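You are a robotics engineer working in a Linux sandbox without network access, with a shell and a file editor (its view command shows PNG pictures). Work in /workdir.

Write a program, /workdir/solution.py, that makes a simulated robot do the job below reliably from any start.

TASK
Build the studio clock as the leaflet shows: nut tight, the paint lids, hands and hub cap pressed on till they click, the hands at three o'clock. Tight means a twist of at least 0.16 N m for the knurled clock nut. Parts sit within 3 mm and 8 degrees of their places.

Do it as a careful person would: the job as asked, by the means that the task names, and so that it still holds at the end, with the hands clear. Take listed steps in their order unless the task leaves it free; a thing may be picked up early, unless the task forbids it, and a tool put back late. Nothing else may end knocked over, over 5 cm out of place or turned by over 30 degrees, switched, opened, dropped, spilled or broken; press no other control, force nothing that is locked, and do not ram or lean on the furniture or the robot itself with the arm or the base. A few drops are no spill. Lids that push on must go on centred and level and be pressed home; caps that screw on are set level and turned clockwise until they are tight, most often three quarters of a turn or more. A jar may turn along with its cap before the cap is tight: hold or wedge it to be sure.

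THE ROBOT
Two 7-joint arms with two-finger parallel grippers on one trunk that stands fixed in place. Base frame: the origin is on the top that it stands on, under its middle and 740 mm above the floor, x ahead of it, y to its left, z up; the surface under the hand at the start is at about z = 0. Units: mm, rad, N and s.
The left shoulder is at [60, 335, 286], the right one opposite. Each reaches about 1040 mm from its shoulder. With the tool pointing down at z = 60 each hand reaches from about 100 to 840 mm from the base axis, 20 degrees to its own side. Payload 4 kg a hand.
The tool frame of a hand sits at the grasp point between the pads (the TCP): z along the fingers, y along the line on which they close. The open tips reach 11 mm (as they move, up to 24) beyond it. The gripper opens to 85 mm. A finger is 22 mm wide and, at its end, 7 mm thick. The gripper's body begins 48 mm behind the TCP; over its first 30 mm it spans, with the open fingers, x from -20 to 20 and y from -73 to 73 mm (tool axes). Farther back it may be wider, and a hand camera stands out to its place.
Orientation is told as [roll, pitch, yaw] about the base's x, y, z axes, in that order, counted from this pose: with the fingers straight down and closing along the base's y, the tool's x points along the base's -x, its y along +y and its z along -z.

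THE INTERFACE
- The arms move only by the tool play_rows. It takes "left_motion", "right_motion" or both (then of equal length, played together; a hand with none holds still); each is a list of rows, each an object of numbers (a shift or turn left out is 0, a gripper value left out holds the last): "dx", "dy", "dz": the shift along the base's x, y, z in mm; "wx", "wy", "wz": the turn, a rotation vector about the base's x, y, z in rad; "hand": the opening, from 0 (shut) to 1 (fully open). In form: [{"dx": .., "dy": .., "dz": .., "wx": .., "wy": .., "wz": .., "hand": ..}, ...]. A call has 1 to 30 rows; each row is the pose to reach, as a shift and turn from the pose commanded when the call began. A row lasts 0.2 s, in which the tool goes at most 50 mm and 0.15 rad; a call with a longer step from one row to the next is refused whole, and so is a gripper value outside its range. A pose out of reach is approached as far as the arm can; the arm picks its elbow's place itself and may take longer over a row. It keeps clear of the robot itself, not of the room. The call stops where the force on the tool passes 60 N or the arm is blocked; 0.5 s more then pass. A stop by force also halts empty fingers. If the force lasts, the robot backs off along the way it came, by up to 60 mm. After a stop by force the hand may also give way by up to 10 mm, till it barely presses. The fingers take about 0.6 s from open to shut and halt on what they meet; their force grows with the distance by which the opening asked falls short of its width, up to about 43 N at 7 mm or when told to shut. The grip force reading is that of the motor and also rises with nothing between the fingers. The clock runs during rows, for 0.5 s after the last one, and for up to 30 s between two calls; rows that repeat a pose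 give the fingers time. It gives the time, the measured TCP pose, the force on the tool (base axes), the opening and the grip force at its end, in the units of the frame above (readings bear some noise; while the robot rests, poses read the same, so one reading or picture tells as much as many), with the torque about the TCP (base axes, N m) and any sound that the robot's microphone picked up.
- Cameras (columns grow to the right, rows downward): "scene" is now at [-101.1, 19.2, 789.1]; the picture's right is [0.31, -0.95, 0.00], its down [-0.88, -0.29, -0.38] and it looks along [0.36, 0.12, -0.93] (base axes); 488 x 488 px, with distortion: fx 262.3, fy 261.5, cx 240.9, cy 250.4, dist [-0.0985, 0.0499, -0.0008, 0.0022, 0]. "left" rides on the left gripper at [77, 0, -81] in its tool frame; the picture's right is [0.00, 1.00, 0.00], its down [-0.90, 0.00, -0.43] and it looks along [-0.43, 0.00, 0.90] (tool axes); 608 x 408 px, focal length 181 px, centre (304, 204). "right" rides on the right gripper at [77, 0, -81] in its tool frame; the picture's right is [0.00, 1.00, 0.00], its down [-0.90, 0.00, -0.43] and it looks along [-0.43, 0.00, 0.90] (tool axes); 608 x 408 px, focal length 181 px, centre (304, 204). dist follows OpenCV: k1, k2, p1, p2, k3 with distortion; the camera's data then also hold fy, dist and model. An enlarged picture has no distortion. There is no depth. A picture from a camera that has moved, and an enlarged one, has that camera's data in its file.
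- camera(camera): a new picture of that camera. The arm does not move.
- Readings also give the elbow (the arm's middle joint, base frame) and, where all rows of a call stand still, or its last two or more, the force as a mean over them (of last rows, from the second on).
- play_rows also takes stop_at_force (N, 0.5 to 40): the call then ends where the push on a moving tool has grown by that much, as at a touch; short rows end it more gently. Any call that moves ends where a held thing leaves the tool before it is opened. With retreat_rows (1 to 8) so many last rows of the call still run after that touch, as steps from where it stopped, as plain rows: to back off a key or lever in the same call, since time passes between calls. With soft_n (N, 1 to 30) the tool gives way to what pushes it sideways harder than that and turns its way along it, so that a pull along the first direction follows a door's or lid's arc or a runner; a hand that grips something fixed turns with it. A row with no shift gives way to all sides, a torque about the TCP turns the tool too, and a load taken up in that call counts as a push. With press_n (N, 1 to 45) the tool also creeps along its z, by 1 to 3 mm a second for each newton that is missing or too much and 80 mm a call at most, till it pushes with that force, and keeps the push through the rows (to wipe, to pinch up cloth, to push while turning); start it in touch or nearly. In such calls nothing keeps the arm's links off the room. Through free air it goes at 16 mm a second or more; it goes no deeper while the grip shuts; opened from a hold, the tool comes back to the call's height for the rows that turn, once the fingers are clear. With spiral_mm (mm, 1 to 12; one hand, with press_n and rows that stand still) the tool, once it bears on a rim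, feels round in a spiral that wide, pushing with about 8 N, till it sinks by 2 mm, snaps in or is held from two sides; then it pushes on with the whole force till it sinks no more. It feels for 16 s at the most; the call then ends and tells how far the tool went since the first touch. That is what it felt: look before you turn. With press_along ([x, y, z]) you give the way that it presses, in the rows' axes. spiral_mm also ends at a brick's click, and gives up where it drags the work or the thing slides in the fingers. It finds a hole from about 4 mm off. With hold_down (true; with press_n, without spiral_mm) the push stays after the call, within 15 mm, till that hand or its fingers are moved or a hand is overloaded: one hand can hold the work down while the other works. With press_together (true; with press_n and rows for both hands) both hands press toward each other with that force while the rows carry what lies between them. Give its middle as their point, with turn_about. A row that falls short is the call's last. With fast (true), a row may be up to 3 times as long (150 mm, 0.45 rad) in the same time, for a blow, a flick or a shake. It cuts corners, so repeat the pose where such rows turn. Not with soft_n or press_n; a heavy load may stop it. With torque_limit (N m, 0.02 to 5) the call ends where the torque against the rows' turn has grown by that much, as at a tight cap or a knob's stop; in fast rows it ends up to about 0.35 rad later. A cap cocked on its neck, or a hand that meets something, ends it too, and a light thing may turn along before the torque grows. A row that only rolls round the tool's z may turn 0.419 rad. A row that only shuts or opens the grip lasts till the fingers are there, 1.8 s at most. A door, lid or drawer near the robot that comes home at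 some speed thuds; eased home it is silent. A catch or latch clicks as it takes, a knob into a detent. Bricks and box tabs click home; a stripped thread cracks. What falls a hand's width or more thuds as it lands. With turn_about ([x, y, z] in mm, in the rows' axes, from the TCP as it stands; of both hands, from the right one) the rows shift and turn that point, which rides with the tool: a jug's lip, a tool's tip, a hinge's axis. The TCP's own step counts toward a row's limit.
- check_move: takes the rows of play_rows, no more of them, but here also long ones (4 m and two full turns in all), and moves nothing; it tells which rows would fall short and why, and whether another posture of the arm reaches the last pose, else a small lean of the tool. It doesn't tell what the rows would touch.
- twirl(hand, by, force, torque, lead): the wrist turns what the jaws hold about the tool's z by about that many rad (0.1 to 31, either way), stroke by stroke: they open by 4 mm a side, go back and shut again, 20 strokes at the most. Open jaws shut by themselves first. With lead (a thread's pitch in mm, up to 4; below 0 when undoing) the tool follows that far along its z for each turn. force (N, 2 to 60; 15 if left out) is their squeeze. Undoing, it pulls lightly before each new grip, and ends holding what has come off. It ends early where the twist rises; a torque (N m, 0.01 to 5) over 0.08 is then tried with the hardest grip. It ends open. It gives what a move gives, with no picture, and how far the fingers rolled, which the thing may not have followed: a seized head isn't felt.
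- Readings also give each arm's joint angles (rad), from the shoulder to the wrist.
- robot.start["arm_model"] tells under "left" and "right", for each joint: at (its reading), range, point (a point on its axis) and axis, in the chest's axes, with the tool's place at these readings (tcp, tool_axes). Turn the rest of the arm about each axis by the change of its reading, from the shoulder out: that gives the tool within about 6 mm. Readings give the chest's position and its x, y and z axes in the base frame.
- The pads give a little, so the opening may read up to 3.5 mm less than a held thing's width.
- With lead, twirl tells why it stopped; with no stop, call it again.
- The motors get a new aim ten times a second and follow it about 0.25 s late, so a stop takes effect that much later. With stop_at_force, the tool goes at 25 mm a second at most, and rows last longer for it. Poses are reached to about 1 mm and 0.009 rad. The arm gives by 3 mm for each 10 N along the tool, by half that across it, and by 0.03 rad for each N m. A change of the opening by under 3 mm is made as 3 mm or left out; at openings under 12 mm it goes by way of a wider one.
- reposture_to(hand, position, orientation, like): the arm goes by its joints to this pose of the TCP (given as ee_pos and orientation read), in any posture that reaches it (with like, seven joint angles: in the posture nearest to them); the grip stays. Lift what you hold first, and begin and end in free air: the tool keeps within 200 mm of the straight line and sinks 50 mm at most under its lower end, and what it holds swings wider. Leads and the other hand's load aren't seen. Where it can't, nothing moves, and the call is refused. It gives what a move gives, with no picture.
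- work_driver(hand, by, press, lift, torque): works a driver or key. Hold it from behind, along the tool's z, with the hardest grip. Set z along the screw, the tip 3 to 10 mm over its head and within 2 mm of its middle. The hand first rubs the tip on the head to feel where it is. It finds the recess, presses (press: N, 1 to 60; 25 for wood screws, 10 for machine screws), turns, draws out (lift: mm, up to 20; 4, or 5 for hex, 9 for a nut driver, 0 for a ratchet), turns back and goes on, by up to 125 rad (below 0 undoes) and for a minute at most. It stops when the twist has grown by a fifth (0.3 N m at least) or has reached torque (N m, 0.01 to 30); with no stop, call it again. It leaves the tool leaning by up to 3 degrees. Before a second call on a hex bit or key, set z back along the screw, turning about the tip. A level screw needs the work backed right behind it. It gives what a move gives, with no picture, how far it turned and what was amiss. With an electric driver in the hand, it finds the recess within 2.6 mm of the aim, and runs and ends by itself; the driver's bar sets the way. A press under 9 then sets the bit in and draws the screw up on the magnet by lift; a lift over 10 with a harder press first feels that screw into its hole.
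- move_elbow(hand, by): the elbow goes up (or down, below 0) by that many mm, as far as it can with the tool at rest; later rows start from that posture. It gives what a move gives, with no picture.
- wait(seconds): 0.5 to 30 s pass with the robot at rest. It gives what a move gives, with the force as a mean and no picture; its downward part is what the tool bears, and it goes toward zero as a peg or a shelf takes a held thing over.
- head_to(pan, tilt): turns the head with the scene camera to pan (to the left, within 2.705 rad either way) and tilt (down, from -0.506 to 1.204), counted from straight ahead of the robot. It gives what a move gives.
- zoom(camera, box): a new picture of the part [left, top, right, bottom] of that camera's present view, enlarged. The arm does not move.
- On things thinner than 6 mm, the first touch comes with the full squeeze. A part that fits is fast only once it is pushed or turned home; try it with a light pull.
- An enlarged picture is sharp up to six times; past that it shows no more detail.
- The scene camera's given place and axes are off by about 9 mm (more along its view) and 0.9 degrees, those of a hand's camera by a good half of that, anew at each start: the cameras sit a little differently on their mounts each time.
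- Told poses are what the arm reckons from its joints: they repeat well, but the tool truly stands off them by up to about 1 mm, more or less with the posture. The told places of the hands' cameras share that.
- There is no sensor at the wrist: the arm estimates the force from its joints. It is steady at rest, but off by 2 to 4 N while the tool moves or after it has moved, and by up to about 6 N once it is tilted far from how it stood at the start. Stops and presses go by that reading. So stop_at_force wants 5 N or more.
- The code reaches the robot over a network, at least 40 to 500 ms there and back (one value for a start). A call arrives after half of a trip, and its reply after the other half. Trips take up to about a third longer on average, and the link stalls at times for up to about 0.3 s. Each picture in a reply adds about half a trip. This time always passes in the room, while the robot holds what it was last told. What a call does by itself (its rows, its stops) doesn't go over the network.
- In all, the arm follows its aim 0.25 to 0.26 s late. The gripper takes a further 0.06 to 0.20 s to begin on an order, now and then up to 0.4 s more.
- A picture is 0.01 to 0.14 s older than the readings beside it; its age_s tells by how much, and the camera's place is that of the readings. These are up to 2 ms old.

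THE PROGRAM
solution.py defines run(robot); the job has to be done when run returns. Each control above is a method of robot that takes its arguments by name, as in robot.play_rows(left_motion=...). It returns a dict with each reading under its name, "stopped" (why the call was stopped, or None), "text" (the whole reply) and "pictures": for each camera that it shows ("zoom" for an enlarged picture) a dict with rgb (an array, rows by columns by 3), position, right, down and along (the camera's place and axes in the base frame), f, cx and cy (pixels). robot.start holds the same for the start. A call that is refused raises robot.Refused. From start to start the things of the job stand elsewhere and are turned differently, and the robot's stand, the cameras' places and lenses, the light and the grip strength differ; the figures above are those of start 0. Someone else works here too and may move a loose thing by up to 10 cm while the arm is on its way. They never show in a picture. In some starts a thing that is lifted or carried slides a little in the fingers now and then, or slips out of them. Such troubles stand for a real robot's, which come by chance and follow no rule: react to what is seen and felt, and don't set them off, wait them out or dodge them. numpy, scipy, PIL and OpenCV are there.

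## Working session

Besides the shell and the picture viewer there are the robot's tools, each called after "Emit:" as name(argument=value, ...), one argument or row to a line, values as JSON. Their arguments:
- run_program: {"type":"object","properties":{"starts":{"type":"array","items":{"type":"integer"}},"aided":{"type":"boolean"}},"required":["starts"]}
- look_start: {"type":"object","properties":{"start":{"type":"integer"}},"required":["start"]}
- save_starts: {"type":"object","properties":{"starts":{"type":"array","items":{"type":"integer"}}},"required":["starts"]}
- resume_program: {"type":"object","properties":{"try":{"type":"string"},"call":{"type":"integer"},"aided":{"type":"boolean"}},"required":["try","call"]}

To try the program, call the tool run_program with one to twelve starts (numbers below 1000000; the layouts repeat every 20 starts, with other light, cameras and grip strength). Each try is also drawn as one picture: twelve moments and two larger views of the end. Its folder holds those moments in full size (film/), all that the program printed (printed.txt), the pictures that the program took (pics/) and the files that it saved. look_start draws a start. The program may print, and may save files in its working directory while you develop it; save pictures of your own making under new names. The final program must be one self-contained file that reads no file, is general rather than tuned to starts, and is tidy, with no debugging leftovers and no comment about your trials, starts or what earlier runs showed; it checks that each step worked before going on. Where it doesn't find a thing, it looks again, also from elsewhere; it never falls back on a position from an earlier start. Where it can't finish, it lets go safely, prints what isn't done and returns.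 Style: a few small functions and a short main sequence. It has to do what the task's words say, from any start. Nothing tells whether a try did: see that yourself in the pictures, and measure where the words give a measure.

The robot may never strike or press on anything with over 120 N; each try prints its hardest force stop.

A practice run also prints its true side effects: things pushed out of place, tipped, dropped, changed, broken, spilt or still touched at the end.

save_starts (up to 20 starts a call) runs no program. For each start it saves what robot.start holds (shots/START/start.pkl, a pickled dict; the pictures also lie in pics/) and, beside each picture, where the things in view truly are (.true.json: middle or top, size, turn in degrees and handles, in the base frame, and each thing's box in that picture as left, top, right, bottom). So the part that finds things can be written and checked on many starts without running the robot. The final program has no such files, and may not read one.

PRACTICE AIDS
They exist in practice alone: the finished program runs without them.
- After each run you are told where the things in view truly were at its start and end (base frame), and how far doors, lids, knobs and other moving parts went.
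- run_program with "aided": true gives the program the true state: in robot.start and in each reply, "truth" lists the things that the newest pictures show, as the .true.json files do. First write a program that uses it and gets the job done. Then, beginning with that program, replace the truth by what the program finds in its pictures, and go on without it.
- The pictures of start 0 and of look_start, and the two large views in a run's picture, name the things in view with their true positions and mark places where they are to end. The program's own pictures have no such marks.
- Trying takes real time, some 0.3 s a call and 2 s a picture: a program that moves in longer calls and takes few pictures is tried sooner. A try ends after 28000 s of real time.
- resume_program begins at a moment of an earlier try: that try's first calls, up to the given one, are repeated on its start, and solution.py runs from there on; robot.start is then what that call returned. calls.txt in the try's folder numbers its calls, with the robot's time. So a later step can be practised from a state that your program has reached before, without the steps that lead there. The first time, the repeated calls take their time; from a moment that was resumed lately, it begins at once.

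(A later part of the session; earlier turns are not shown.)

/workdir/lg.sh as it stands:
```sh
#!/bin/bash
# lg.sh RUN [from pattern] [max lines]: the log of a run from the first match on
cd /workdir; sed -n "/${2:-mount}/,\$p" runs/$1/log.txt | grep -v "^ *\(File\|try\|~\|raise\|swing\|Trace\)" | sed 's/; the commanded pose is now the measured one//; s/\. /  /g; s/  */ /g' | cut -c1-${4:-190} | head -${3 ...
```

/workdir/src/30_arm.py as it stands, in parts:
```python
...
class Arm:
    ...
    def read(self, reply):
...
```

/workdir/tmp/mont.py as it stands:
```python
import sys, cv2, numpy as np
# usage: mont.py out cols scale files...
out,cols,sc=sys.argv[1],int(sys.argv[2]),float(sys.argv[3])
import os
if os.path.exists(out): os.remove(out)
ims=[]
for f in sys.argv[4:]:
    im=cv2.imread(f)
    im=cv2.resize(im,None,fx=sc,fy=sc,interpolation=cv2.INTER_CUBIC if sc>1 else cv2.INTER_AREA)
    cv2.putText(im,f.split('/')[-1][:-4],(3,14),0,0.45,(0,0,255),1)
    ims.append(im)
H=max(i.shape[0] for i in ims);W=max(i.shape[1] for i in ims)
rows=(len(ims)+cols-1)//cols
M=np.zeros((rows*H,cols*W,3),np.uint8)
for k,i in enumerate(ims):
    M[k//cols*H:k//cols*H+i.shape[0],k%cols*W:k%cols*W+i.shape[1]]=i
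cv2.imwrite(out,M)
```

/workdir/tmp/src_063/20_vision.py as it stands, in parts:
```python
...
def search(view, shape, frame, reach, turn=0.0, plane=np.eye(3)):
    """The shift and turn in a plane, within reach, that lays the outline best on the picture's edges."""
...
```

Emit:
run_program(
  starts=[120,121,122,123,124,126,127,129,132,135,136,138],
)

```text
start 120: the program ran to its end; ended at 1233 s after 727 calls; force stops 0; side effects: none; picture: runs/068_start120/film.png
truly, at the start (base frame, mm): clock back middle [269.0, 181.0, 15.0], turned 96.0 degrees; clock movement middle [465.0, -250.0, 31.0], turned -164.0 degrees; rubber gasket middle [240.0, -10.0, 17.0], turned -90.0 degrees; wooden palette middle [317.0, 469.0, 34.0], turned 17.0 degrees; brass washer middle [290.0, -10.0, 17.0], turned -90.0 degrees; knurled clock nut middle [331.0, 14.0, 13.0], turned 11.0 degrees; yellow paint lid middle [146.0, 33.0, 11.0], turned -41.0 degrees; orange paint lid middle [179.0, -164.0, 11.0], turned 160.0 degrees; red paint lid middle [356.0, -208.0, 11.0], turned 40.0 degrees; pink paint lid middle [365.0, -90.0, 11.0], turned -104.0 degrees; purple paint lid middle [205.0, -248.0, 11.0], turned -165.0 degrees; blue paint lid middle [347.0, -157.0, 11.0], turned -76.0 degrees; teal paint lid middle [191.0, 27.0, 11.0], turned -101.0 degrees; green paint lid middle [416.0, -96.0, 11.0], turned -118.0 degrees; brown paint lid middle [217.0, -116.0, 11.0], turned -62.0 degrees; black paint lid middle [417.0, -161.0, 11.0], turned -83.0 degrees
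truly, at the end (base frame, mm): clock back middle [271.0, 180.0, 15.0], turned 14.0 degrees; wooden palette middle [237.0, 171.0, 26.0], turned 15.0 degrees; brass washer middle [272.0, 180.0, 31.0], turned -151.0 degrees; knurled clock nut middle [271.0, 181.0, 36.0], turned -47.0 degrees; yellow paint lid middle [251.0, 258.0, 36.0], turned 80.0 degrees; orange paint lid middle [293.0, 258.0, 36.0], turned 175.0 degrees; red paint lid middle [329.0, 237.0, 36.0], turned 41.0 degrees; pink paint lid middle [349.0, 201.0, 36.0], turned -18.0 degrees; purple paint lid middle [349.0, 159.0, 36.0], turned 165.0 degrees; blue paint lid middle [328.0, 124.0, 36.0], turned -45.0 degrees; teal paint lid middle [292.0, 103.0, 36.0], turned -131.0 degrees; green paint lid middle [250.0, 103.0, 36.0], turned -162.0 degrees; brown paint lid middle [215.0, 124.0, 36.0], turned -77.0 degrees; black paint lid middle [194.0, 160.0, 36.0], turned -83.0 degrees; grey paint lid middle [194.0, 202.0, 36.0], turned -176.0 degrees; white paint lid middle [215.0, 237.0, 36.0], turned -154.0 degrees
#322 pink lid is not between fingers
built 20 cpu 112

start 121: the program ran to its end; ended at 1572 s after 738 calls; force stops 0; side effects: none; picture: runs/068_start121/film.png
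truly, at the start (base frame, mm): clock back middle [228.0, 162.0, 15.0], turned -10.0 degrees; clock movement middle [531.0, -337.0, 31.0], turned 68.0 degrees; rubber gasket middle [228.0, -40.0, 17.0], turned -93.0 degrees; wooden palette middle [316.0, 457.0, 34.0], turned 12.0 degrees; brass washer middle [278.0, -42.0, 17.0], turned -93.0 degrees; knurled clock nut middle [327.0, -18.0, 13.0], turned -137.0 degrees; yellow paint lid middle [133.0, -38.0, 11.0], turned -134.0 degrees; orange paint lid middle [125.0, -282.0, 11.0], turned -86.0 degrees; red paint lid middle [328.0, -272.0, 11.0], turned -77.0 degrees; pink paint lid middle [364.0, -131.0, 11.0], turned -86.0 degrees; purple paint lid middle [275.0, -359.0, 11.0], turned -26.0 degrees; blue paint lid middle [325.0, -200.0, 11.0], turned 141.0 degrees; teal paint lid middle [248.0, -131.0, 11.0], turned -104.0 degrees; green paint lid middle [478.0, -155.0, 11.0], turned -84.0 degrees; brown paint lid middle [186.0, -275.0, 11.0], turned 160.0 degrees; black paint lid middle [371.0, -226.0, 11.0], turned -95.0 degrees
truly, at the end (base frame, mm): wooden palette middle [194.0, 163.0, 26.0], turned -5.0 degrees; brass washer middle [230.0, 160.0, 31.0], turned -171.0 degrees; knurled clock nut middle [230.0, 160.0, 36.0], turned 172.0 degrees; yellow paint lid middle [237.0, 240.0, 36.0], turned 25.0 degrees; orange paint lid middle [276.0, 225.0, 36.0], turned -165.0 degrees; red paint lid middle [302.0, 194.0, 36.0], turned -67.0 degrees; pink paint lid middle [310.0, 153.0, 36.0], turned -46.0 degrees; purple paint lid middle [296.0, 114.0, 36.0], turned 29.0 degrees; blue paint lid middle [264.0, 87.0, 36.0], turned 94.0 degrees; teal paint lid middle [223.0, 80.0, 36.0], turned -108.0 degrees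; green paint lid middle [184.0, 94.0, 36.0], turned -105.0 degrees; brown paint lid middle [158.0, 126.0, 36.0], turned 81.0 degrees; black paint lid middle [150.0, 167.0, 36.0], turned -70.0 degrees; grey paint lid middle [164.0, 206.0, 36.0], turned -119.0 degrees; white paint lid middle [196.0, 232.0, 36.0], turned 34.0 degrees; short clock hand middle [243.0, 159.0, 48.0], turned -4.0 degrees
built 20 cpu 117

start 122: the program ran to its end; ended at 1292 s after 781 calls; force stops 0; side effects: none; picture: runs/068_start122/film.png
truly, at the start (base frame, mm): clock back middle [290.0, 256.0, 15.0], turned 140.0 degrees; clock movement middle [569.0, -76.0, 31.0], turned -99.0 degrees; rubber gasket middle [240.0, 40.0, 17.0], turned -90.0 degrees; wooden palette middle [259.0, 558.0, 34.0], turned -12.0 degrees; brass washer middle [290.0, 40.0, 17.0], turned -90.0 degrees; knurled clock nut middle [337.0, 40.0, 13.0], turned -90.0 degrees; yellow paint lid middle [220.0, -52.0, 11.0], turned -110.0 degrees; orange paint lid middle [181.0, -171.0, 11.0], turned 54.0 degrees; red paint lid middle [229.0, -106.0, 11.0], turned -160.0 degrees; pink paint lid middle [367.0, -51.0, 11.0], turned -89.0 degrees; purple paint lid middle [259.0, -177.0, 11.0], turned 125.0 degrees; blue paint lid middle [356.0, -132.0, 11.0], turned -94.0 degrees; teal paint lid middle [269.0, -39.0, 11.0], turned 31.0 degrees; green paint lid middle [462.0, -66.0, 11.0], turned -91.0 degrees; brown paint lid middle [113.0, -41.0, 11.0], turned -38.0 degrees; black paint lid middle [400.0, -124.0, 11.0], turned -54.0 degrees
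truly, at the end (base frame, mm): wooden palette middle [261.0, 233.0, 26.0], turned 35.0 degrees; brass washer middle [290.0, 253.0, 31.0], turned 169.0 degrees; knurled clock nut middle [291.0, 253.0, 36.0], turned -106.0 degrees; yellow paint lid middle [244.0, 319.0, 36.0], turned -91.0 degrees; orange paint lid middle [283.0, 333.0, 36.0], turned 60.0 degrees; red paint lid middle [324.0, 326.0, 36.0], turned -155.0 degrees; pink paint lid middle [356.0, 300.0, 36.0], turned -25.0 degrees; purple paint lid middle [370.0, 261.0, 36.0], turned 70.0 degrees; blue paint lid middle [363.0, 220.0, 36.0], turned -76.0 degrees; teal paint lid middle [337.0, 188.0, 36.0], turned 20.0 degrees; green paint lid middle [298.0, 174.0, 36.0], turned -71.0 degrees; brown paint lid middle [257.0, 181.0, 36.0], turned 132.0 degrees; black paint lid middle [225.0, 207.0, 36.0], turned -51.0 degrees; grey paint lid middle [211.0, 246.0, 36.0], turned 50.0 degrees; white paint lid middle [218.0, 287.0, 36.0], turned -97.0 degrees; short clock hand middle [301.0, 261.0, 48.0], turned 37.0 degrees
#546 right arm  row 15 (right hand): held thing left tool; comman
built 20 cpu 128

start 123: the program ran to its end; ended at 1469 s after 820 calls; force stops 0; side effects: none; picture: runs/068_start123/film.png
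truly, at the start (base frame, mm): clock back middle [301.0, 399.0, 15.0], turned 156.0 degrees; clock movement middle [10.0, 132.0, 31.0], turned 55.0 degrees; rubber gasket middle [190.0, 190.0, 17.0], turned -90.0 degrees; wooden palette middle [197.0, 714.0, 34.0], turned 18.0 degrees; brass washer middle [240.0, 190.0, 17.0], turned -90.0 degrees; knurled clock nut middle [287.0, 190.0, 13.0], turned -90.0 degrees; yellow paint lid middle [186.0, 94.0, 11.0], turned -78.0 degrees; orange paint lid middle [78.0, 32.0, 11.0], turned -49.0 degrees; red paint lid middle [355.0, 10.0, 11.0], turned 81.0 degrees; pink paint lid middle [303.0, 108.0, 11.0], turned -90.0 degrees; purple paint lid middle [219.0, -33.0, 11.0], turned -10.0 degrees; blue paint lid middle [309.0, 57.0, 11.0], turned -53.0 degrees; teal paint lid middle [262.0, 102.0, 11.0], turned -97.0 degrees; green paint lid middle [345.0, 106.0, 11.0], turned -93.0 degrees; brown paint lid middle [153.0, 22.0, 11.0], turned -96.0 degrees; black paint lid middle [440.0, 51.0, 11.0], turned -116.0 degrees
truly, at the end (base frame, mm): clock back middle [301.0, 397.0, 15.0], turned -79.0 degrees; wooden palette middle [294.0, 433.0, 26.0], turned -80.0 degrees; brass washer middle [300.0, 397.0, 31.0], turned -110.0 degrees; knurled clock nut middle [301.0, 397.0, 36.0], turned -147.0 degrees; yellow paint lid middle [379.0, 412.0, 36.0], turned -143.0 degrees; orange paint lid middle [376.0, 371.0, 36.0], turned -65.0 degrees; red paint lid middle [353.0, 337.0, 36.0], turned 92.0 degrees; pink paint lid middle [315.0, 319.0, 36.0], turned -80.0 degrees; purple paint lid middle [274.0, 322.0, 36.0], turned 30.0 degrees; blue paint lid middle [240.0, 346.0, 36.0], turned -57.0 degrees; teal paint lid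 middle [222.0, 383.0, 36.0], turned -41.0 degrees; green paint lid middle [225.0, 424.0, 36.0], turned -50.0 degrees; brown paint lid middle [249.0, 458.0, 36.0], turned -57.0 degrees; black paint lid middle [286.0, 476.0, 36.0], turned -120.0 degrees; grey paint lid middle [327.0, 473.0, 36.0], turned -67.0 degrees; white paint lid middle [362.0, 450.0, 36.0], turned -44.0 degrees
#555 left arm  row 7 (left hand): held thing left tool; commanded
built 20 cpu 134

start 124: the program ran to its end; ended at 1341 s after 758 calls; force stops 0; side effects: none; picture: runs/068_start124/film.png
truly, at the start (base frame, mm): clock back middle [293.0, 301.0, 15.0], turned 169.0 degrees; clock movement middle [497.0, -18.0, 31.0], turned 139.0 degrees; rubber gasket middle [129.0, 105.0, 17.0], turned -92.0 degrees; wooden palette middle [306.0, 604.0, 34.0], turned -2.0 degrees; brass washer middle [179.0, 103.0, 17.0], turned -92.0 degrees; knurled clock nut middle [223.0, 127.0, 13.0], turned 125.0 degrees; yellow paint lid middle [151.0, 19.0, 11.0], turned -108.0 degrees; orange paint lid middle [155.0, -166.0, 11.0], turned 116.0 degrees; red paint lid middle [401.0, -175.0, 11.0], turned -166.0 degrees; pink paint lid middle [353.0, 19.0, 11.0], turned -74.0 degrees; purple paint lid middle [268.0, -96.0, 11.0], turned -80.0 degrees; blue paint lid middle [458.0, 58.0, 11.0], turned -94.0 degrees; teal paint lid middle [249.0, -6.0, 11.0], turned -80.0 degrees; green paint lid middle [399.0, 19.0, 11.0], turned -68.0 degrees; brown paint lid middle [296.0, 9.0, 11.0], turned -176.0 degrees; black paint lid middle [396.0, -89.0, 11.0], turned 119.0 degrees
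truly, at the end (base frame, mm): clock back middle [295.0, 301.0, 15.0], turned -117.0 degrees; wooden palette middle [311.0, 333.0, 26.0], turned -116.0 degrees; brass washer middle [295.0, 301.0, 31.0], turned 168.0 degrees; knurled clock nut middle [295.0, 301.0, 36.0], turned 142.0 degrees; yellow paint lid middle [367.0, 266.0, 36.0], turned -120.0 degrees; orange paint lid middle [339.0, 235.0, 36.0], turned -135.0 degrees; red paint lid middle [300.0, 221.0, 36.0], turned -124.0 degrees; pink paint lid middle [259.0, 230.0, 36.0], turned -70.0 degrees; purple paint lid middle [228.0, 257.0, 36.0], turned -76.0 degrees; blue paint lid middle [215.0, 296.0, 36.0], turned -90.0 degrees; teal paint lid middle [223.0, 337.0, 36.0], turned -77.0 degrees; green paint lid middle [251.0, 368.0, 36.0], turned -36.0 degrees; brown paint lid middle [290.0, 381.0, 36.0], turned -173.0 degrees; black paint lid middle [331.0, 373.0, 36.0], turned 137.0 degrees; grey paint lid middle [362.0, 345.0, 36.0], turned -153.0 degrees; white paint lid middle [375.0, 306.0, 36.0], turned -65.0 degrees
#391 orange lid is not where it was
#475 right arm was stopped: fell short
built 20 cpu 114

start 126: the program ran to its end; ended at 1455 s after 736 calls; force stops 0; side effects: none; picture: runs/068_start126/film.png
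truly, at the start (base frame, mm): clock back middle [241.0, 215.0, 15.0], turned -169.0 degrees; clock movement middle [629.0, -180.0, 31.0], turned -173.0 degrees; rubber gasket middle [171.0, 6.0, 17.0], turned -94.0 degrees; wooden palette middle [245.0, 517.0, 34.0], turned 1.0 degrees; brass washer middle [221.0, 2.0, 17.0], turned -94.0 degrees; knurled clock nut middle [210.0, 46.0, 13.0], turned -35.0 degrees; yellow paint lid middle [119.0, -18.0, 11.0], turned 101.0 degrees; orange paint lid middle [202.0, -282.0, 11.0], turned 112.0 degrees; red paint lid middle [247.0, -116.0, 11.0], turned -101.0 degrees; pink paint lid middle [356.0, -96.0, 11.0], turned -97.0 degrees; purple paint lid middle [193.0, -234.0, 11.0], turned -146.0 degrees; blue paint lid middle [360.0, -182.0, 11.0], turned 165.0 degrees; teal paint lid middle [309.0, -85.0, 11.0], turned -89.0 degrees; green paint lid middle [474.0, -101.0, 11.0], turned -67.0 degrees; brown paint lid middle [125.0, -121.0, 11.0], turned -125.0 degrees; black paint lid middle [418.0, -199.0, 11.0], turned 172.0 degrees
truly, at the end (base frame, mm): clock back middle [241.0, 214.0, 15.0], turned -112.0 degrees; wooden palette middle [254.0, 248.0, 26.0], turned -112.0 degrees; brass washer middle [240.0, 215.0, 31.0], turned 7.0 degrees; knurled clock nut middle [241.0, 214.0, 36.0], turned -49.0 degrees; yellow paint lid middle [315.0, 185.0, 36.0], turned 35.0 degrees; orange paint lid middle [290.0, 152.0, 36.0], turned -28.0 degrees; red paint lid middle [252.0, 135.0, 36.0], turned -93.0 degrees; pink paint lid middle [211.0, 140.0, 36.0], turned -88.0 degrees; purple paint lid middle [178.0, 165.0, 36.0], turned -168.0 degrees; blue paint lid middle [161.0, 203.0, 36.0], turned -127.0 degrees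; teal paint lid middle [166.0, 244.0, 36.0], turned -110.0 degrees; green paint lid middle [191.0, 278.0, 36.0], turned -109.0 degrees; brown paint lid middle [229.0, 294.0, 36.0], turned -176.0 degrees; black paint lid middle [270.0, 289.0, 36.0], turned -135.0 degrees; grey paint lid middle [304.0, 264.0, 36.0], turned -64.0 degrees; white paint lid middle [320.0, 226.0, 36.0], turned -7.0 degrees
#383 orange lid is not where it was
built 20 cpu 126

start 127: the program ran to its end; ended at 1678 s after 809 calls; force stops 0; side effects: none; picture: runs/068_start127/film.png
truly, at the start (base frame, mm): clock back middle [268.0, 279.0, 15.0], turned -109.0 degrees; clock movement middle [507.0, -45.0, 31.0], turned 142.0 degrees; rubber gasket middle [132.0, 53.0, 17.0], turned -88.0 degrees; wooden palette middle [337.0, 547.0, 34.0], turned 1.0 degrees; brass washer middle [182.0, 54.0, 17.0], turned -88.0 degrees; knurled clock nut middle [184.0, 11.0, 13.0], turned 110.0 degrees; yellow paint lid middle [167.0, -40.0, 11.0], turned -164.0 degrees; orange paint lid middle [100.0, -83.0, 11.0], turned -95.0 degrees; red paint lid middle [430.0, -146.0, 11.0], turned 70.0 degrees; pink paint lid middle [486.0, 36.0, 11.0], turned -3.0 degrees; purple paint lid middle [338.0, -201.0, 11.0], turned 21.0 degrees; blue paint lid middle [351.0, -123.0, 11.0], turned -78.0 degrees; teal paint lid middle [226.0, -62.0, 11.0], turned -56.0 degrees; green paint lid middle [346.0, -53.0, 11.0], turned -104.0 degrees; brown paint lid middle [258.0, -126.0, 11.0], turned -4.0 degrees; black paint lid middle [431.0, -57.0, 11.0], turned -126.0 degrees
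truly, at the end (base frame, mm): clock back middle [268.0, 280.0, 15.0], turned -160.0 degrees; wooden palette middle [301.0, 292.0, 26.0], turned -160.0 degrees; brass washer middle [267.0, 279.0, 31.0], turned -11.0 degrees; knurled clock nut middle [268.0, 279.0, 36.0], turned 86.0 degrees; yellow paint lid middle [295.0, 204.0, 36.0], turned -145.0 degrees; orange paint lid middle [254.0, 201.0, 36.0], turned -90.0 degrees; red paint lid middle [216.0, 218.0, 36.0], turned 74.0 degrees; pink paint lid middle [192.0, 252.0, 36.0], turned -26.0 degrees; purple paint lid middle [189.0, 293.0, 36.0], turned 147.0 degrees; blue paint lid middle [206.0, 331.0, 36.0], turned 152.0 degrees; teal paint lid middle [240.0, 355.0, 36.0], turned 5.0 degrees; green paint lid middle [281.0, 358.0, 36.0], turned -70.0 degrees; brown paint lid middle [319.0, 341.0, 36.0], turned 64.0 degrees; black paint lid middle [343.0, 307.0, 36.0], turned -78.0 degrees; grey paint lid middle [346.0, 265.0, 36.0], turned -169.0 degrees; white paint lid middle [329.0, 228.0, 36.0], turned -122.0 degrees
#91 gasket is not between fingers
#348 pink lid is not where it was
#618 right arm  row 5 (right hand): held thing left tool; command
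built 20 cpu 122

start 129: the program ran to its end; ended at 588 s after 289 calls; force stops 0; side effects: none; picture: runs/068_start129/film.png
truly, at the start (base frame, mm): clock back middle [324.0, 220.0, 15.0], turned 158.0 degrees; clock movement middle [432.0, -325.0, 31.0], turned 74.0 degrees; rubber gasket middle [229.0, 17.0, 17.0], turned -89.0 degrees; wooden palette middle [317.0, 504.0, 34.0], turned -1.0 degrees; brass washer middle [279.0, 18.0, 17.0], turned -89.0 degrees; knurled clock nut middle [326.0, 19.0, 13.0], turned -89.0 degrees; yellow paint lid middle [178.0, 55.0, 11.0], turned -107.0 degrees; orange paint lid middle [195.0, -222.0, 11.0], turned -99.0 degrees; red paint lid middle [366.0, -220.0, 11.0], turned -63.0 degrees; pink paint lid middle [354.0, -79.0, 11.0], turned -80.0 degrees; purple paint lid middle [314.0, -252.0, 11.0], turned -113.0 degrees; blue paint lid middle [462.0, -67.0, 11.0], turned -92.0 degrees; teal paint lid middle [207.0, -96.0, 11.0], turned -94.0 degrees; green paint lid middle [411.0, -93.0, 11.0], turned -70.0 degrees; brown paint lid middle [146.0, -102.0, 11.0], turned 41.0 degrees; black paint lid middle [373.0, -136.0, 11.0], turned -81.0 degrees
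truly, at the end (base frame, mm): clock back middle [324.0, 221.0, 15.0], turned 157.0 degrees; clock movement middle [322.0, 216.0, 35.0], turned 157.0 degrees; rubber gasket middle [380.0, -334.0, 1.0], turned -54.0 degrees; wooden palette middle [317.0, 504.0, 34.0], turned -1.0 degrees; brass washer middle [279.0, 18.0, 17.0], turned -89.0 degrees; knurled clock nut middle [326.0, 19.0, 13.0], turned -89.0 degrees; yellow paint lid middle [178.0, 55.0, 11.0], turned -107.0 degrees; orange paint lid middle [195.0, -222.0, 11.0], turned -99.0 degrees; red paint lid middle [366.0, -220.0, 11.0], turned -63.0 degrees; pink paint lid middle [354.0, -79.0, 11.0], turned -80.0 degrees; purple paint lid middle [314.0, -252.0, 11.0], turned -113.0 degrees; blue paint lid middle [462.0, -67.0, 11.0], turned -92.0 degrees; teal paint lid middle [207.0, -96.0, 11.0], turned -94.0 degrees; green paint lid middle [411.0, -93.0, 11.0], turned -70.0 degrees; brown paint lid middle [146.0, -102.0, 11.0], turned 41.0 degrees; black paint lid middle [373.0, -136.0, 11.0], turned -81.0 degrees
#94 gasket has slipped in fingers
#125 gasket is nowhere to be seen
#165 gasket is not where it was
#205 gasket is not where it was
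#246 gasket is not where it was
#286 gasket is not where it was
Stopped: the gasket is not where it was. Not fitted: gasket, palette, washer, nut, pink lid, red lid, orange lid, yellow lid, green lid, teal lid, blue lid, purple lid, white lid, grey lid, black lid, brown lid, hour hand, minute hand, hub cap
built 1 cpu 142

start 132: the program ran to its end; ended at 1839 s after 899 calls; force stops 0; side effects: none; picture: runs/068_start132/film.png
truly, at the start (base frame, mm): clock back middle [202.0, 125.0, 15.0], turned 81.0 degrees; clock movement middle [438.0, 49.0, 31.0], turned 22.0 degrees; rubber gasket middle [240.0, -60.0, 17.0], turned -90.0 degrees; wooden palette middle [286.0, 411.0, 34.0], turned 8.0 degrees; brass washer middle [290.0, -60.0, 17.0], turned -90.0 degrees; knurled clock nut middle [348.0, -67.0, 13.0], turned -75.0 degrees; yellow paint lid middle [187.0, -37.0, 11.0], turned -120.0 degrees; orange paint lid middle [207.0, -299.0, 11.0], turned -74.0 degrees; red paint lid middle [299.0, -324.0, 11.0], turned 47.0 degrees; pink paint lid middle [372.0, -155.0, 11.0], turned -98.0 degrees; purple paint lid middle [225.0, -197.0, 11.0], turned -166.0 degrees; blue paint lid middle [322.0, -242.0, 11.0], turned -110.0 degrees; teal paint lid middle [306.0, -149.0, 11.0], turned -82.0 degrees; green paint lid middle [535.0, -120.0, 11.0], turned -20.0 degrees; brown paint lid middle [69.0, -143.0, 11.0], turned -75.0 degrees; black paint lid middle [457.0, -185.0, 11.0], turned -100.0 degrees
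truly, at the end (base frame, mm): wooden palette middle [218.0, 158.0, 26.0], turned -117.0 degrees; yellow paint lid middle [273.0, 90.0, 36.0], turned -103.0 degrees; orange paint lid middle [245.0, 59.0, 36.0], turned -116.0 degrees; red paint lid middle [206.0, 46.0, 36.0], turned 95.0 degrees; pink paint lid middle [166.0, 55.0, 36.0], turned -110.0 degrees; purple paint lid middle [135.0, 82.0, 36.0], turned -133.0 degrees; blue paint lid middle [122.0, 122.0, 36.0], turned -92.0 degrees; teal paint lid middle [130.0, 162.0, 36.0], turned -64.0 degrees; green paint lid middle [158.0, 193.0, 36.0], turned -32.0 degrees; brown paint lid middle [197.0, 206.0, 36.0], turned -131.0 degrees; black paint lid middle [238.0, 197.0, 36.0], turned -96.0 degrees; grey paint lid middle [269.0, 170.0, 36.0], turned 148.0 degrees; white paint lid middle [282.0, 130.0, 36.0], turned -123.0 degrees; short clock hand middle [195.0, 114.0, 48.0], turned -117.0 degrees; long clock hand middle [220.0, 116.0, 56.0], turned -119.0 degrees; wringer cheek middle [285.0, -625.0, 31.0], turned -90.0 degrees
#689 right arm  row 10 (right hand): held thing left tool; comman
#728 hub cap is not where it was
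#770 hub cap is not where it was
#810 hub cap is not where it was
#853 hub cap is not where it was
#895 hub cap is not where it was
Stopped: the hub cap is not where it was. Not fitted: hub cap
built 19 cpu 148

start 135: the program ran to its end; ended at 1470 s after 709 calls; force stops 0; side effects: none; picture: runs/068_start135/film.png
truly, at the start (base frame, mm): clock back middle [266.0, 281.0, 15.0], turned 168.0 degrees; clock movement middle [512.0, -130.0, 31.0], turned -149.0 degrees; rubber gasket middle [218.0, 58.0, 17.0], turned -92.0 degrees; wooden palette middle [306.0, 560.0, 34.0], turned 7.0 degrees; brass washer middle [268.0, 56.0, 17.0], turned -92.0 degrees; knurled clock nut middle [315.0, 55.0, 13.0], turned -92.0 degrees; yellow paint lid middle [152.0, -86.0, 11.0], turned -10.0 degrees; orange paint lid middle [359.0, -223.0, 11.0], turned 70.0 degrees; red paint lid middle [342.0, -173.0, 11.0], turned 68.0 degrees; pink paint lid middle [350.0, -66.0, 11.0], turned -85.0 degrees; purple paint lid middle [225.0, -279.0, 11.0], turned 23.0 degrees; blue paint lid middle [231.0, -45.0, 11.0], turned 50.0 degrees; teal paint lid middle [295.0, -37.0, 11.0], turned -97.0 degrees; green paint lid middle [431.0, -36.0, 11.0], turned -68.0 degrees; brown paint lid middle [279.0, -159.0, 11.0], turned -78.0 degrees; black paint lid middle [512.0, -43.0, 11.0], turned -114.0 degrees
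truly, at the end (base frame, mm): clock back middle [266.0, 279.0, 15.0], turned 157.0 degrees; clock movement middle [264.0, 274.0, 35.0], turned 157.0 degrees; wooden palette middle [300.0, 265.0, 26.0], turned 157.0 degrees; brass washer middle [267.0, 279.0, 31.0], turned -11.0 degrees; knurled clock nut middle [267.0, 279.0, 36.0], turned -73.0 degrees; yellow paint lid middle [235.0, 206.0, 36.0], turned -2.0 degrees; orange paint lid middle [203.0, 231.0, 36.0], turned 75.0 degrees; red paint lid middle [188.0, 270.0, 36.0], turned 120.0 degrees; pink paint lid middle [194.0, 311.0, 36.0], turned -138.0 degrees; purple paint lid middle [219.0, 343.0, 36.0], turned 60.0 degrees; blue paint lid middle [258.0, 358.0, 36.0], turned 56.0 degrees; teal paint lid middle [299.0, 352.0, 36.0], turned -76.0 degrees; green paint lid middle [331.0, 327.0, 36.0], turned -32.0 degrees; brown paint lid middle [346.0, 288.0, 36.0], turned -101.0 degrees; black paint lid middle [340.0, 247.0, 36.0], turned -122.0 degrees; grey paint lid middle [315.0, 215.0, 36.0], turned 168.0 degrees
built 20 cpu 110

start 136: the program ran to its end; ended at 1355 s after 761 calls; force stops 0; side effects: none; picture: runs/068_start136/film.png
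truly, at the start (base frame, mm): clock back middle [320.0, 275.0, 15.0], turned 160.0 degrees; clock movement middle [594.0, -90.0, 31.0], turned -40.0 degrees; rubber gasket middle [240.0, 40.0, 17.0], turned -90.0 degrees; wooden palette middle [247.0, 574.0, 34.0], turned -22.0 degrees; brass washer middle [290.0, 40.0, 17.0], turned -90.0 degrees; knurled clock nut middle [336.0, 51.0, 13.0], turned -37.0 degrees; yellow paint lid middle [210.0, -108.0, 11.0], turned -91.0 degrees; orange paint lid middle [105.0, -195.0, 11.0], turned 42.0 degrees; red paint lid middle [226.0, -195.0, 11.0], turned -119.0 degrees; pink paint lid middle [256.0, -65.0, 11.0], turned -102.0 degrees; purple paint lid middle [277.0, -182.0, 11.0], turned 168.0 degrees; blue paint lid middle [476.0, -111.0, 11.0], turned -98.0 degrees; teal paint lid middle [351.0, -80.0, 11.0], turned -93.0 degrees; green paint lid middle [434.0, -35.0, 11.0], turned -109.0 degrees; brown paint lid middle [71.0, -37.0, 11.0], turned -134.0 degrees; black paint lid middle [378.0, -171.0, 11.0], turned 119.0 degrees
truly, at the end (base frame, mm): wooden palette middle [330.0, 310.0, 26.0], turned -106.0 degrees; brass washer middle [320.0, 275.0, 31.0], turned -155.0 degrees; knurled clock nut middle [320.0, 275.0, 36.0], turned -11.0 degrees; yellow paint lid middle [397.0, 254.0, 36.0], turned -152.0 degrees; orange paint lid middle [376.0, 218.0, 36.0], turned 98.0 degrees; red paint lid middle [340.0, 197.0, 36.0], turned -136.0 degrees; pink paint lid middle [299.0, 198.0, 36.0], turned -42.0 degrees; purple paint lid middle [263.0, 219.0, 36.0], turned 153.0 degrees; blue paint lid middle [243.0, 255.0, 36.0], turned -90.0 degrees; teal paint lid middle [243.0, 296.0, 36.0], turned -94.0 degrees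; green paint lid middle [264.0, 332.0, 36.0], turned -79.0 degrees; brown paint lid middle [300.0, 352.0, 36.0], turned -119.0 degrees; black paint lid middle [342.0, 352.0, 36.0], turned 134.0 degrees; grey paint lid middle [377.0, 331.0, 36.0], turned 128.0 degrees; white paint lid middle [398.0, 295.0, 36.0], turned -61.0 degrees; short clock hand middle [317.0, 262.0, 48.0], turned -104.0 degrees
#612 right arm was stopped: fell short
built 20 cpu 123

start 138: the program ran to its end; ended at 1342 s after 783 calls; force stops 0; side effects: none; picture: runs/068_start138/film.png
truly, at the start (base frame, mm): clock back middle [186.0, 149.0, 15.0], turned 15.0 degrees; clock movement middle [430.0, 174.0, 31.0], turned 146.0 degrees; rubber gasket middle [218.0, -60.0, 17.0], turned -91.0 degrees; wooden palette middle [340.0, 423.0, 34.0], turned -7.0 degrees; brass washer middle [268.0, -61.0, 17.0], turned -91.0 degrees; knurled clock nut middle [244.0, -10.0, 11.0], turned 149.0 degrees; yellow paint lid middle [162.0, -78.0, 11.0], turned 61.0 degrees; orange paint lid middle [200.0, -161.0, 11.0], turned -109.0 degrees; red paint lid middle [224.0, -274.0, 11.0], turned 75.0 degrees; pink paint lid middle [339.0, -142.0, 11.0], turned 25.0 degrees; purple paint lid middle [285.0, -327.0, 11.0], turned 157.0 degrees; blue paint lid middle [362.0, -214.0, 11.0], turned -138.0 degrees; teal paint lid middle [263.0, -142.0, 11.0], turned -93.0 degrees; green paint lid middle [472.0, -148.0, 11.0], turned -62.0 degrees; brown paint lid middle [251.0, -212.0, 11.0], turned -112.0 degrees; black paint lid middle [422.0, -151.0, 11.0], turned 18.0 degrees
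truly, at the end (base frame, mm): wooden palette middle [158.0, 124.0, 26.0], turned 42.0 degrees; brass washer middle [185.0, 148.0, 31.0], turned 11.0 degrees; knurled clock nut middle [185.0, 148.0, 36.0], turned 152.0 degrees; yellow paint lid middle [131.0, 208.0, 36.0], turned 132.0 degrees; orange paint lid middle [168.0, 226.0, 36.0], turned -85.0 degrees; red paint lid middle [210.0, 224.0, 36.0], turned 38.0 degrees; pink paint lid middle [244.0, 201.0, 36.0], turned 21.0 degrees; purple paint lid middle [263.0, 164.0, 36.0], turned -161.0 degrees; blue paint lid middle [260.0, 123.0, 36.0], turned -112.0 degrees; teal paint lid middle [238.0, 88.0, 36.0], turned -134.0 degrees; green paint lid middle [201.0, 70.0, 36.0], turned -125.0 degrees; brown paint lid middle [159.0, 72.0, 36.0], turned -40.0 degrees; black paint lid middle [125.0, 95.0, 36.0], turned 14.0 degrees; grey paint lid middle [106.0, 132.0, 36.0], turned -34.0 degrees; white paint lid middle [109.0, 173.0, 36.0], turned -81.0 degrees; short clock hand middle [195.0, 157.0, 48.0], turned 41.0 degrees
#372 red lid is not where it was
built 20 cpu 125
```

```bash
cd /workdir; ./lg.sh 068_start129 "mount gasket" 48 200; ./lg.sh 068_start132 "mount hub" 42 200
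```

```text
 mount gasket #83 t205
 bring gasket #83 t205
 take gasket #83 t205
 choose 0.2 right [227.88 19.09 11.53 -3.13 0 ] [324.48 220.54 15.47 -1.7 0 ] final True 
 refind True 1.00 [229.03 16.75 16 0.44 0 ]
 choose 0.1 right [229.03 16.75 11.5 -3.13 0 ] [324.48 220.54 15.47 -1.7 0 ] final True 
 loc measure v20 s0.65 [229.11 16.5 15.28 0.44 0 ] d [ 0.08 -0.25 -0.72] 0.0
 crossing [229.03 16.63 15.16]
 lower 0.0 [229.25 16.47 10.68 -3.13 -0 ] F[-0.3 -0.6 -0.6] o41.2 
 grip 22 -> [229.3 16.47 11.1 -3.13 0 ] F[-0.4 -0.7 -0.7] o25.6 
 hover right gasket #92 t220
 loc check_hold v21 s0.34 [325.96 219.8 80.86 82.43 0.21] d [ 1.09 -0.88 0 ] 0.0
 held v22 s0.37 [ 0 1.12 -0.98] [-0 0 -0.]
 !! TROUBLE the gasket has slipped in the fingers
 recover gasket #94 t224
 look_for gasket #95 t225
 find_clock #95 t225
 loc seek_clock v23 s0.96 [325.45 220.35 0.27 156.45 0 ] d [1.27 0.47 0.29] -1.1
 loc seek_clock v24 s0.96 [325.49 220.31 0.33 156.46 0 ] d [0.55 0.78 0.33] 156.5
 loc seek_clock v25 s0.17 [261.13 330.04 0.18 112.68 0 ] d [18.41 15.01 0.18] 112.7
 loc seek_clock v26 s0.27 [375.48 305.22 0.15 174.68 0 ] d [-18.45 -6.18 0.15] 174.7
 seek_clock True [325.45 220.35 0.27 156.45 0 ]
 stance_over left [325.76 221 82 1.57 0 ]
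 loc sight_clock v27 s0.99 [323.87 220.8 0.04 156.46 0.19] d [-1.58 0.45 -0.22] 0.0
 loc offset v28 s0.20 [323.64 220.84 20.04 156.46 0 ] d [-0.54 -0.61 0 ] 0.0
 sits False
 survey #105 t249
 survey washer 1.00[277 19.] nut 0.98[324 20.] palette 1.00[354 503.] minute 0.92[419 44.] hour 0.91[372 36.] black 0.87[ 373 -137.] purple 0.90[ 315 -253.] teal 0.84[208 -98.] brown 0.85[ 147 -104.] 
 !! TROUBLE the gasket is nowhere to be seen
 recover gasket #125 t279
 look_for gasket #126 t285
 find_clock #126 t285
 loc seek_clock v29 s0.96 [325.31 220.18 0.35 156.62 0 ] d [ 1.44 -0.62 0.31] 0.2
 loc seek_clock v30 s0.97 [325.48 220.07 0.48 156.56 0 ] d [0.94 1.23 0.48] 156.6
 loc seek_clock v31 s0.17 [260.19 331.95 0.15 -85.28 0 ] d [10.19 15.64 0.15] -85.3
 loc seek_clock v32 s0.17 [372.81 306.46 0.11 -58.7 0 ] d [-10.91 -17.82 0.11] -58.7
 seek_clock True [325.48 220.07 0.48 156.56 0 ]
 stance_over left [325.79 220.72 82 1.57 0 ]
 loc sight_clock v33 s1.00 [323.89 220.9 0.25 156.49 0.19] d [-1.58 0.84 -0.23] -0.1
 loc offset v34 s0.18 [323.79 220.9 20.25 156.49 0 ] d [-0.42 -0.66 0 ] 0.0
 sits False
 survey #134 t304
 survey washer 1.00[278 19.] palette 1.00[353 503.] nut 0.96[325 20.] minute 0.92[419 44.] hour 0.90[372 35.] teal 0.87[208 -98.] black 0.87[ 372 -137.] brown 0.85[ 146 -104.] red 0.86[ 366 -221.] pur
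 bring gasket #154 t335
 take gasket #154 t335
 choose 6.2 right [556.86 66.7 11.1 0.01 -0.32] [324.45 220.92 15.75 -1.2 -0.32] final True 
 refind False 0.22 [556.18 66.7 15.6 0.44 0 ]
 refind False 0.22 [556.18 66.7 15.6 0.44 0 ]
 mount hub cap #677 t1371
 bring hub cap #677 t1371
 take hub cap #677 t1371
 choose 6.8 right [467.08 -42.34 1.78 -0 0 ] [200.53 126.35 62.15 -1.52 0 ] final True 
 refind True 0.86 [457.73 -40.06 4.17 0 0 ]
 choose 0.2 right [457.73 -40.06 5.87 -1.57 0 ] [200.53 126.35 62.15 -1.52 0 ] final True 
 loc measure v194 s0.83 [458.33 -40.46 6.92 0 0 ] d [ 0.6 -0.4 2.75] 0.0
 crossing [458.1 -40.04 7.64]
 lower -0.1 [458.2 -39.9 9.26 -1.57 -0 ] F[-0.7 0.2 0.7] o26.4 
 grip 0 -> [458.3 -39.8 9.46 -1.57 -0 ] F[-0.5 0.2 0.6] o13.2 
 hover right hub cap #687 t1394
 move stopped in row [329.45 35.98 89.35 -1.55 -0.01] F[-0.8 -0.6 -1 ] o0.0 stopped in row 10 (right hand): the held thing left the tool q[ 0.57 0.65 -0.56 1.74 0.43 0.88 0.27]
 !! TROUBLE the right arm was stopped: stopped in row 10 (right hand): the held thing left the tool
 recover hub cap #689 t1399
 look_for hub cap #690 t1400
 find_clock #690 t1400
 loc seek_clock v195 s0.74 [ 201.66 125.79 -0.44 -116.73 0 ] d [ 0.5 -0.48 -0.39] 0.2
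 loc seek_clock v196 s0.74 [ 201.95 125.56 -0.17 -116.73 0 ] d [ 2.61 1.4 -0.17] 13.3
 seek_clock True [ 201.66 125.79 -0.44 -116.73 0 ]
 stance_over left [201.03 125.87 82 1.57 0 ]
 loc sight_clock v197 s0.87 [ 201.88 125.41 0.57 -116.93 0.25] d [ 0.22 -0.39 1.01] -0.2
 loc offset v198 s0.59 [ 201.26 119.53 61.07 -116.93 0 ] d [ 0.01 -5.96 0 ] 0.0
 sits False
 survey #699 t1425
 survey hub 0.42[286 52.] wall 720.0
 bring hub cap #719 t1455
 take hub cap #719 t1455
 choose 2.0 right [286.49 52.38 1.58 -0.52 0 ] [201.25 125.49 62.77 -1.52 0 ] final True 
 refind True 0.54 [284.73 57.65 0 0 0 ]
 choose 3.3 right [284.73 57.65 1.7 -1.05 0 ] [201.25 125.49 62.77 -1.52 0 ] final True 
 loc measure v199 s0.17 [291.51 53.94 -0.52 0 0 ] d [ 6.78 -3.71 -0.52] 0.0
 crossing [286.51 58.6 9.93]
 tumbled v200 v201 0.25 [292.57 63.16 15.2 ] axis [-0.82 -0.58 0 ]
 !! TROUBLE the hub cap is not where it was
 recover hub cap #728 t1479
 grip 30 -> [284.99 57.81 33.57 -1.05 -0 ] F[-0.2 -0.1 -1 ] o29.5 
 look_for hub cap #730 t1485
 find_clock #730 t1485
 loc seek_clock v202 s0.76 [ 201.72 125.54 0.22 -116.73 0 ] d [-0.15 0.13 -0.35] 0.2
 loc seek_clock v203 s0.74 [ 201.73 125.43 -0.01 -116.79 0 ] d [-1.71 0.9 -0.01] 13.2
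 seek_clock True [ 201.72 125.54 0.22 -116.73 0 ]
 stance_over left [201.1 125.62 82 1.57 0 ]
```

```bash
cd /workdir && python3 tmp/mont.py tmp/m.png 2 1.0 runs/068_start129/v21.jpg runs/068_start129/v022.jpg runs/068_start132/v199.jpg runs/068_start132/v201.jpg 2>/dev/null || python3 tmp/mont.py tmp/m.png 2 1.0 runs/068_start129/v021.jpg runs/068_start129/v022.jpg runs/068_start132/v199.jpg runs/068_start132/v201.jpg; ls runs/068_start132/pics | grep -v json | awk -F_ '$1>=725 && $1<=790' | tr '\n' ' '; grep "^ *survey " runs/068_start132/log.txt | tail -10 | cut -c1-100;  grep -h "grip 22 ->" runs/0{59,60,63,68}_*/log.txt | sed 's/.* o//' | sort -n | tr '\n' ' '
```

```text
725_zoom.png 734_zoom.png 735_zoom.png 738_zoom.png 742_zoom.png 752_left.png 756_zoom.png 757_zoom.png 761_left.png 762_zoom.png 763_zoom.png 764_zoom.png 765_zoom.png 768_right.png 769_zoom.png 770_zoom.png 771_zoom.png 772_zoom.png 774_right.png 775_zoom.png 776_zoom.png 777_zoom.png 778_zoom.png 784_zoom.png 787_zoom.png     survey  #699 t1425
   survey hub 0.42[286. 52.] wall 720.0
    survey  #739 t1509
   survey hub 0.46[285. 374.] wall 720.0
    survey  #780 t1593
   survey hub 0.47[303. 464.] wall 720.0
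    survey  #820 t1674
   survey hub 0.42[290. 406.] wall 720.0
    survey  #863 t1761
   survey hub 0.39[283. 402.] wall 720.0
18.7  18.9  20.4  20.6  21.4  21.4  21.5  21.6  21.6  21.6  21.6  21.6  21.6  21.6  21.6  21.6  21.6  21.6  21.6  21.6  21.6  21.6  21.6  21.6  21.6  21.6  21.6  21.7  21.7  21.7  21.7  21.7  21.7  21.8  21.8  21.8  21.8  21.8  21.8  21.9  21.9  22.0  22.0  22.0  22.0  22.0  22.0  22.0  22.0  22.0  22.0  22.1  22.1  22.1  22.1  22.1  22.1  22.1  22.1  22.1  22.3  22.3  22.3  22.3  22.3  22.3  22.4  22.4  22.4  22.4  22.4  22.4  22.4  22.4  22.4  22.4  22.4  22.4  22.4  22.4  22.4  22.4  22.4  22.4  22.4  22.4  22.4  22.4  22.4  22.4  22.4  22.4  22.4  22.4  22.4  22.5  22.5  22.6  22.6  22.6  22.7  22.8  22.8  22.8  22.8  22.8  22.8  22.8  22.8  22.8  22.8  22.9  22.9  22.9  23.1  23.1  23.1  23.1  23.1  23.2  23.2  23.2  23.2  23.4  23.4  23.5  23.5  23.5  23.5  23.5  23.5  23.5  23.5  23.6  23.6  23.6  23.7  23.7  23.8  24.1  25.6  
```

View /workdir/tmp/m.png

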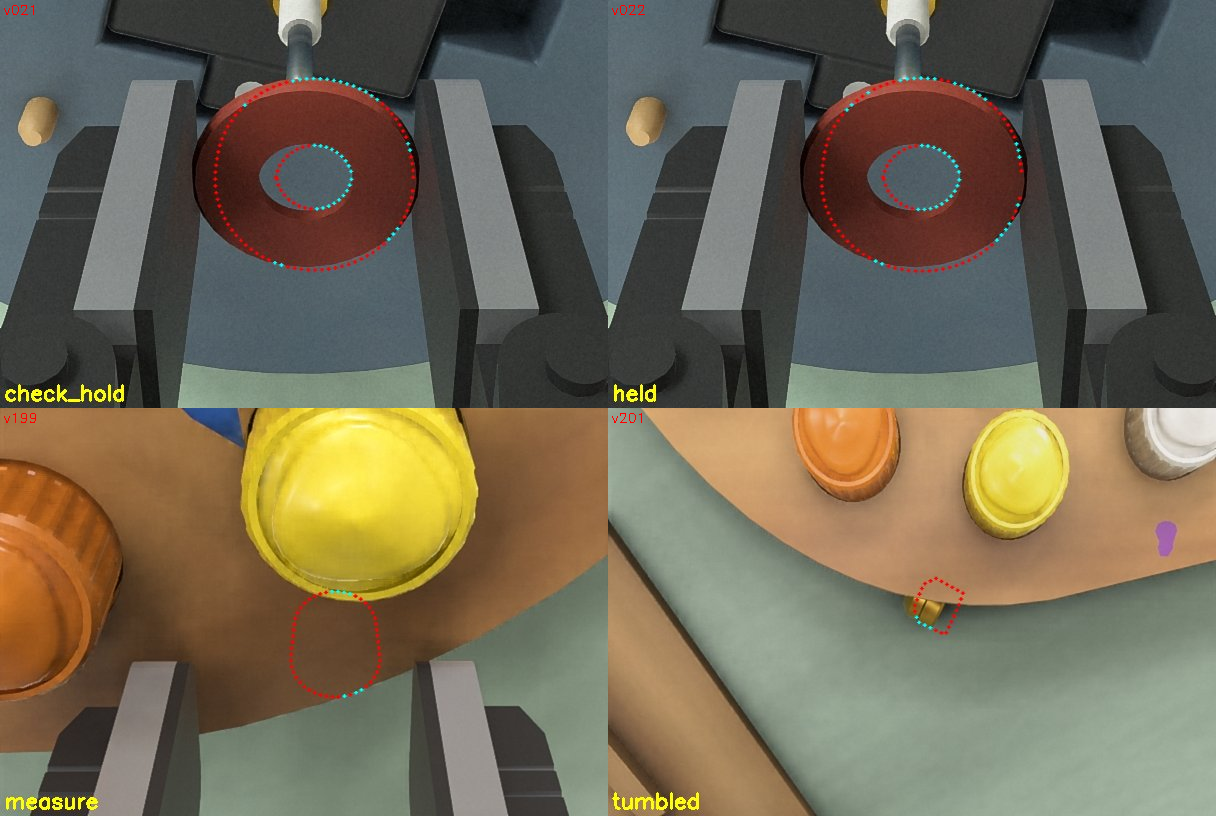

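```bash
cd /workdir && cat > tmp/drops.py <<'E'
import glob,re,collections
C=collections.Counter(); N=0
for d in sorted(glob.glob('/workdir/runs/0[4-6]*')):
    try: L=open(d+'/log.txt').read().split('\n')
    except: continue
    if not any('mount movement' in l for l in L): continue
    N+=1
    for i,l in enumerate(L):
        m=re.match(r' *mount (.*) #',l)
        if m: part=m[1]
        if re.match(r' *hover ',l): C[part.split()[-1]]+=1
        if 'held thing left' in l and 'TROUBLE' not in l:
            st=re.search(r'\[(.*?)\]',l)[1].split()[:3]
            nxt=[x.strip() for x in L[i:i+60] if re.match(r' *(tumbled|sits|choose_r)',x)][:3]
            print(d[-12:],part,[round(float(v)) for v in st],' | '.join(re.sub(r'v\d+ ','',re.sub(r' +',' ',x))[:62] for x in nxt if not x.startswith('choose_r')))
print(N,C)
E
python3 tmp/drops.py
```

```text
s/044_start1 movement [330, -304, 90] 
s/044_start2 gasket [290, 257, 20] 
/047_start41 black lid [330, -182, 90] sits False
/047_start46 gasket [170, 7, 71] sits True
/047_start57 movement [475, -113, 91] sits False
/047_start57 purple lid [323, -255, 90] sits False
/047_start59 pink lid [282, -20, 89] sits False
/053_start14 gasket [216, 52, 12] 
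/053_start14 gasket [216, 52, 90] 
/059_start67 gasket [132, 53, 71] sits False | sits True
060_start113 gasket [239, 439, 81] sits False | sits True
060_start113 orange lid [276, 200, 90] sits False | sits True
/060_start85 pink lid [330, 111, 90] sits False | tumbled 0.55 [349.36 74.71 18.07] axis [0.99 0.15 0.05]
/060_start88 gasket [200, -56, 71] sits False | sits True
/060_start89 gasket [228, 17, 88] sits False | sits True
/060_start89 orange lid [232, -77, 91] sits False | sits True
/060_start89 white lid [275, 49, 90] sits False | sits True | tumbled 0.67 [ 421.62 -145.14 -0.99] axis [-0.04 -0.07 1. ]
/060_start90 gasket [266, 306, 23] sits True | sits True
/060_start91 blue lid [262, -81, 90] sits False | sits True
/060_start91 purple lid [218, 113, 90] sits False | tumbled 0.86 [233.27 76.26 7.1 ] axis [-0. 0.01 1. ] | sits True
/060_start93 blue lid [330, 368, 90] sits False | tumbled 0.70 [290.47 336.57 2.81] axis [-0.03 0.05 1. ] | tumbled 0.77 [290.99 337.34 2.7 ] axis [-0.03 0.05 1. ]
063_start103 gasket [252, 447, 30] sits True | sits True
063_start116 gasket [241, 40, 90] sits False | sits True
063_start116 yellow lid [330, 167, 90] sits False | sits True
063_start116 black lid [329, -61, 90] sits False | tumbled 0.79 [ 334.33 -102.83 11.22] axis [ 0.74 0.67 -0. ]
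068_start122 grey lid [325, 60, 90] sits False | tumbled 0.61 [331.7 -21. 11.55] axis [ 0.02 -1. -0.02]
068_start123 white lid [284, 107, 90] sits False | tumbled 0.81 [247.47 118.09 10.93] axis [ 0.3 -0.96 -0. ]
068_start127 black lid [390, -58, 90] sits False | sits True
068_start132 hub cap [329, 36, 89] sits False | tumbled 0.25 [292.57 63.16 15.2 ] axis [-0.82 -0.58 0. ] | sits False
068_start138 gasket [186, 148, 23] sits True | sits True
068_start138 hour hand [185, 147, 52] sits True | sits True
93 Counter({'lid': 747, 'hand': 110, 'movement': 100, 'gasket': 88, 'palette': 70, 'washer': 66, 'nut': 66, 'cap': 53})
```

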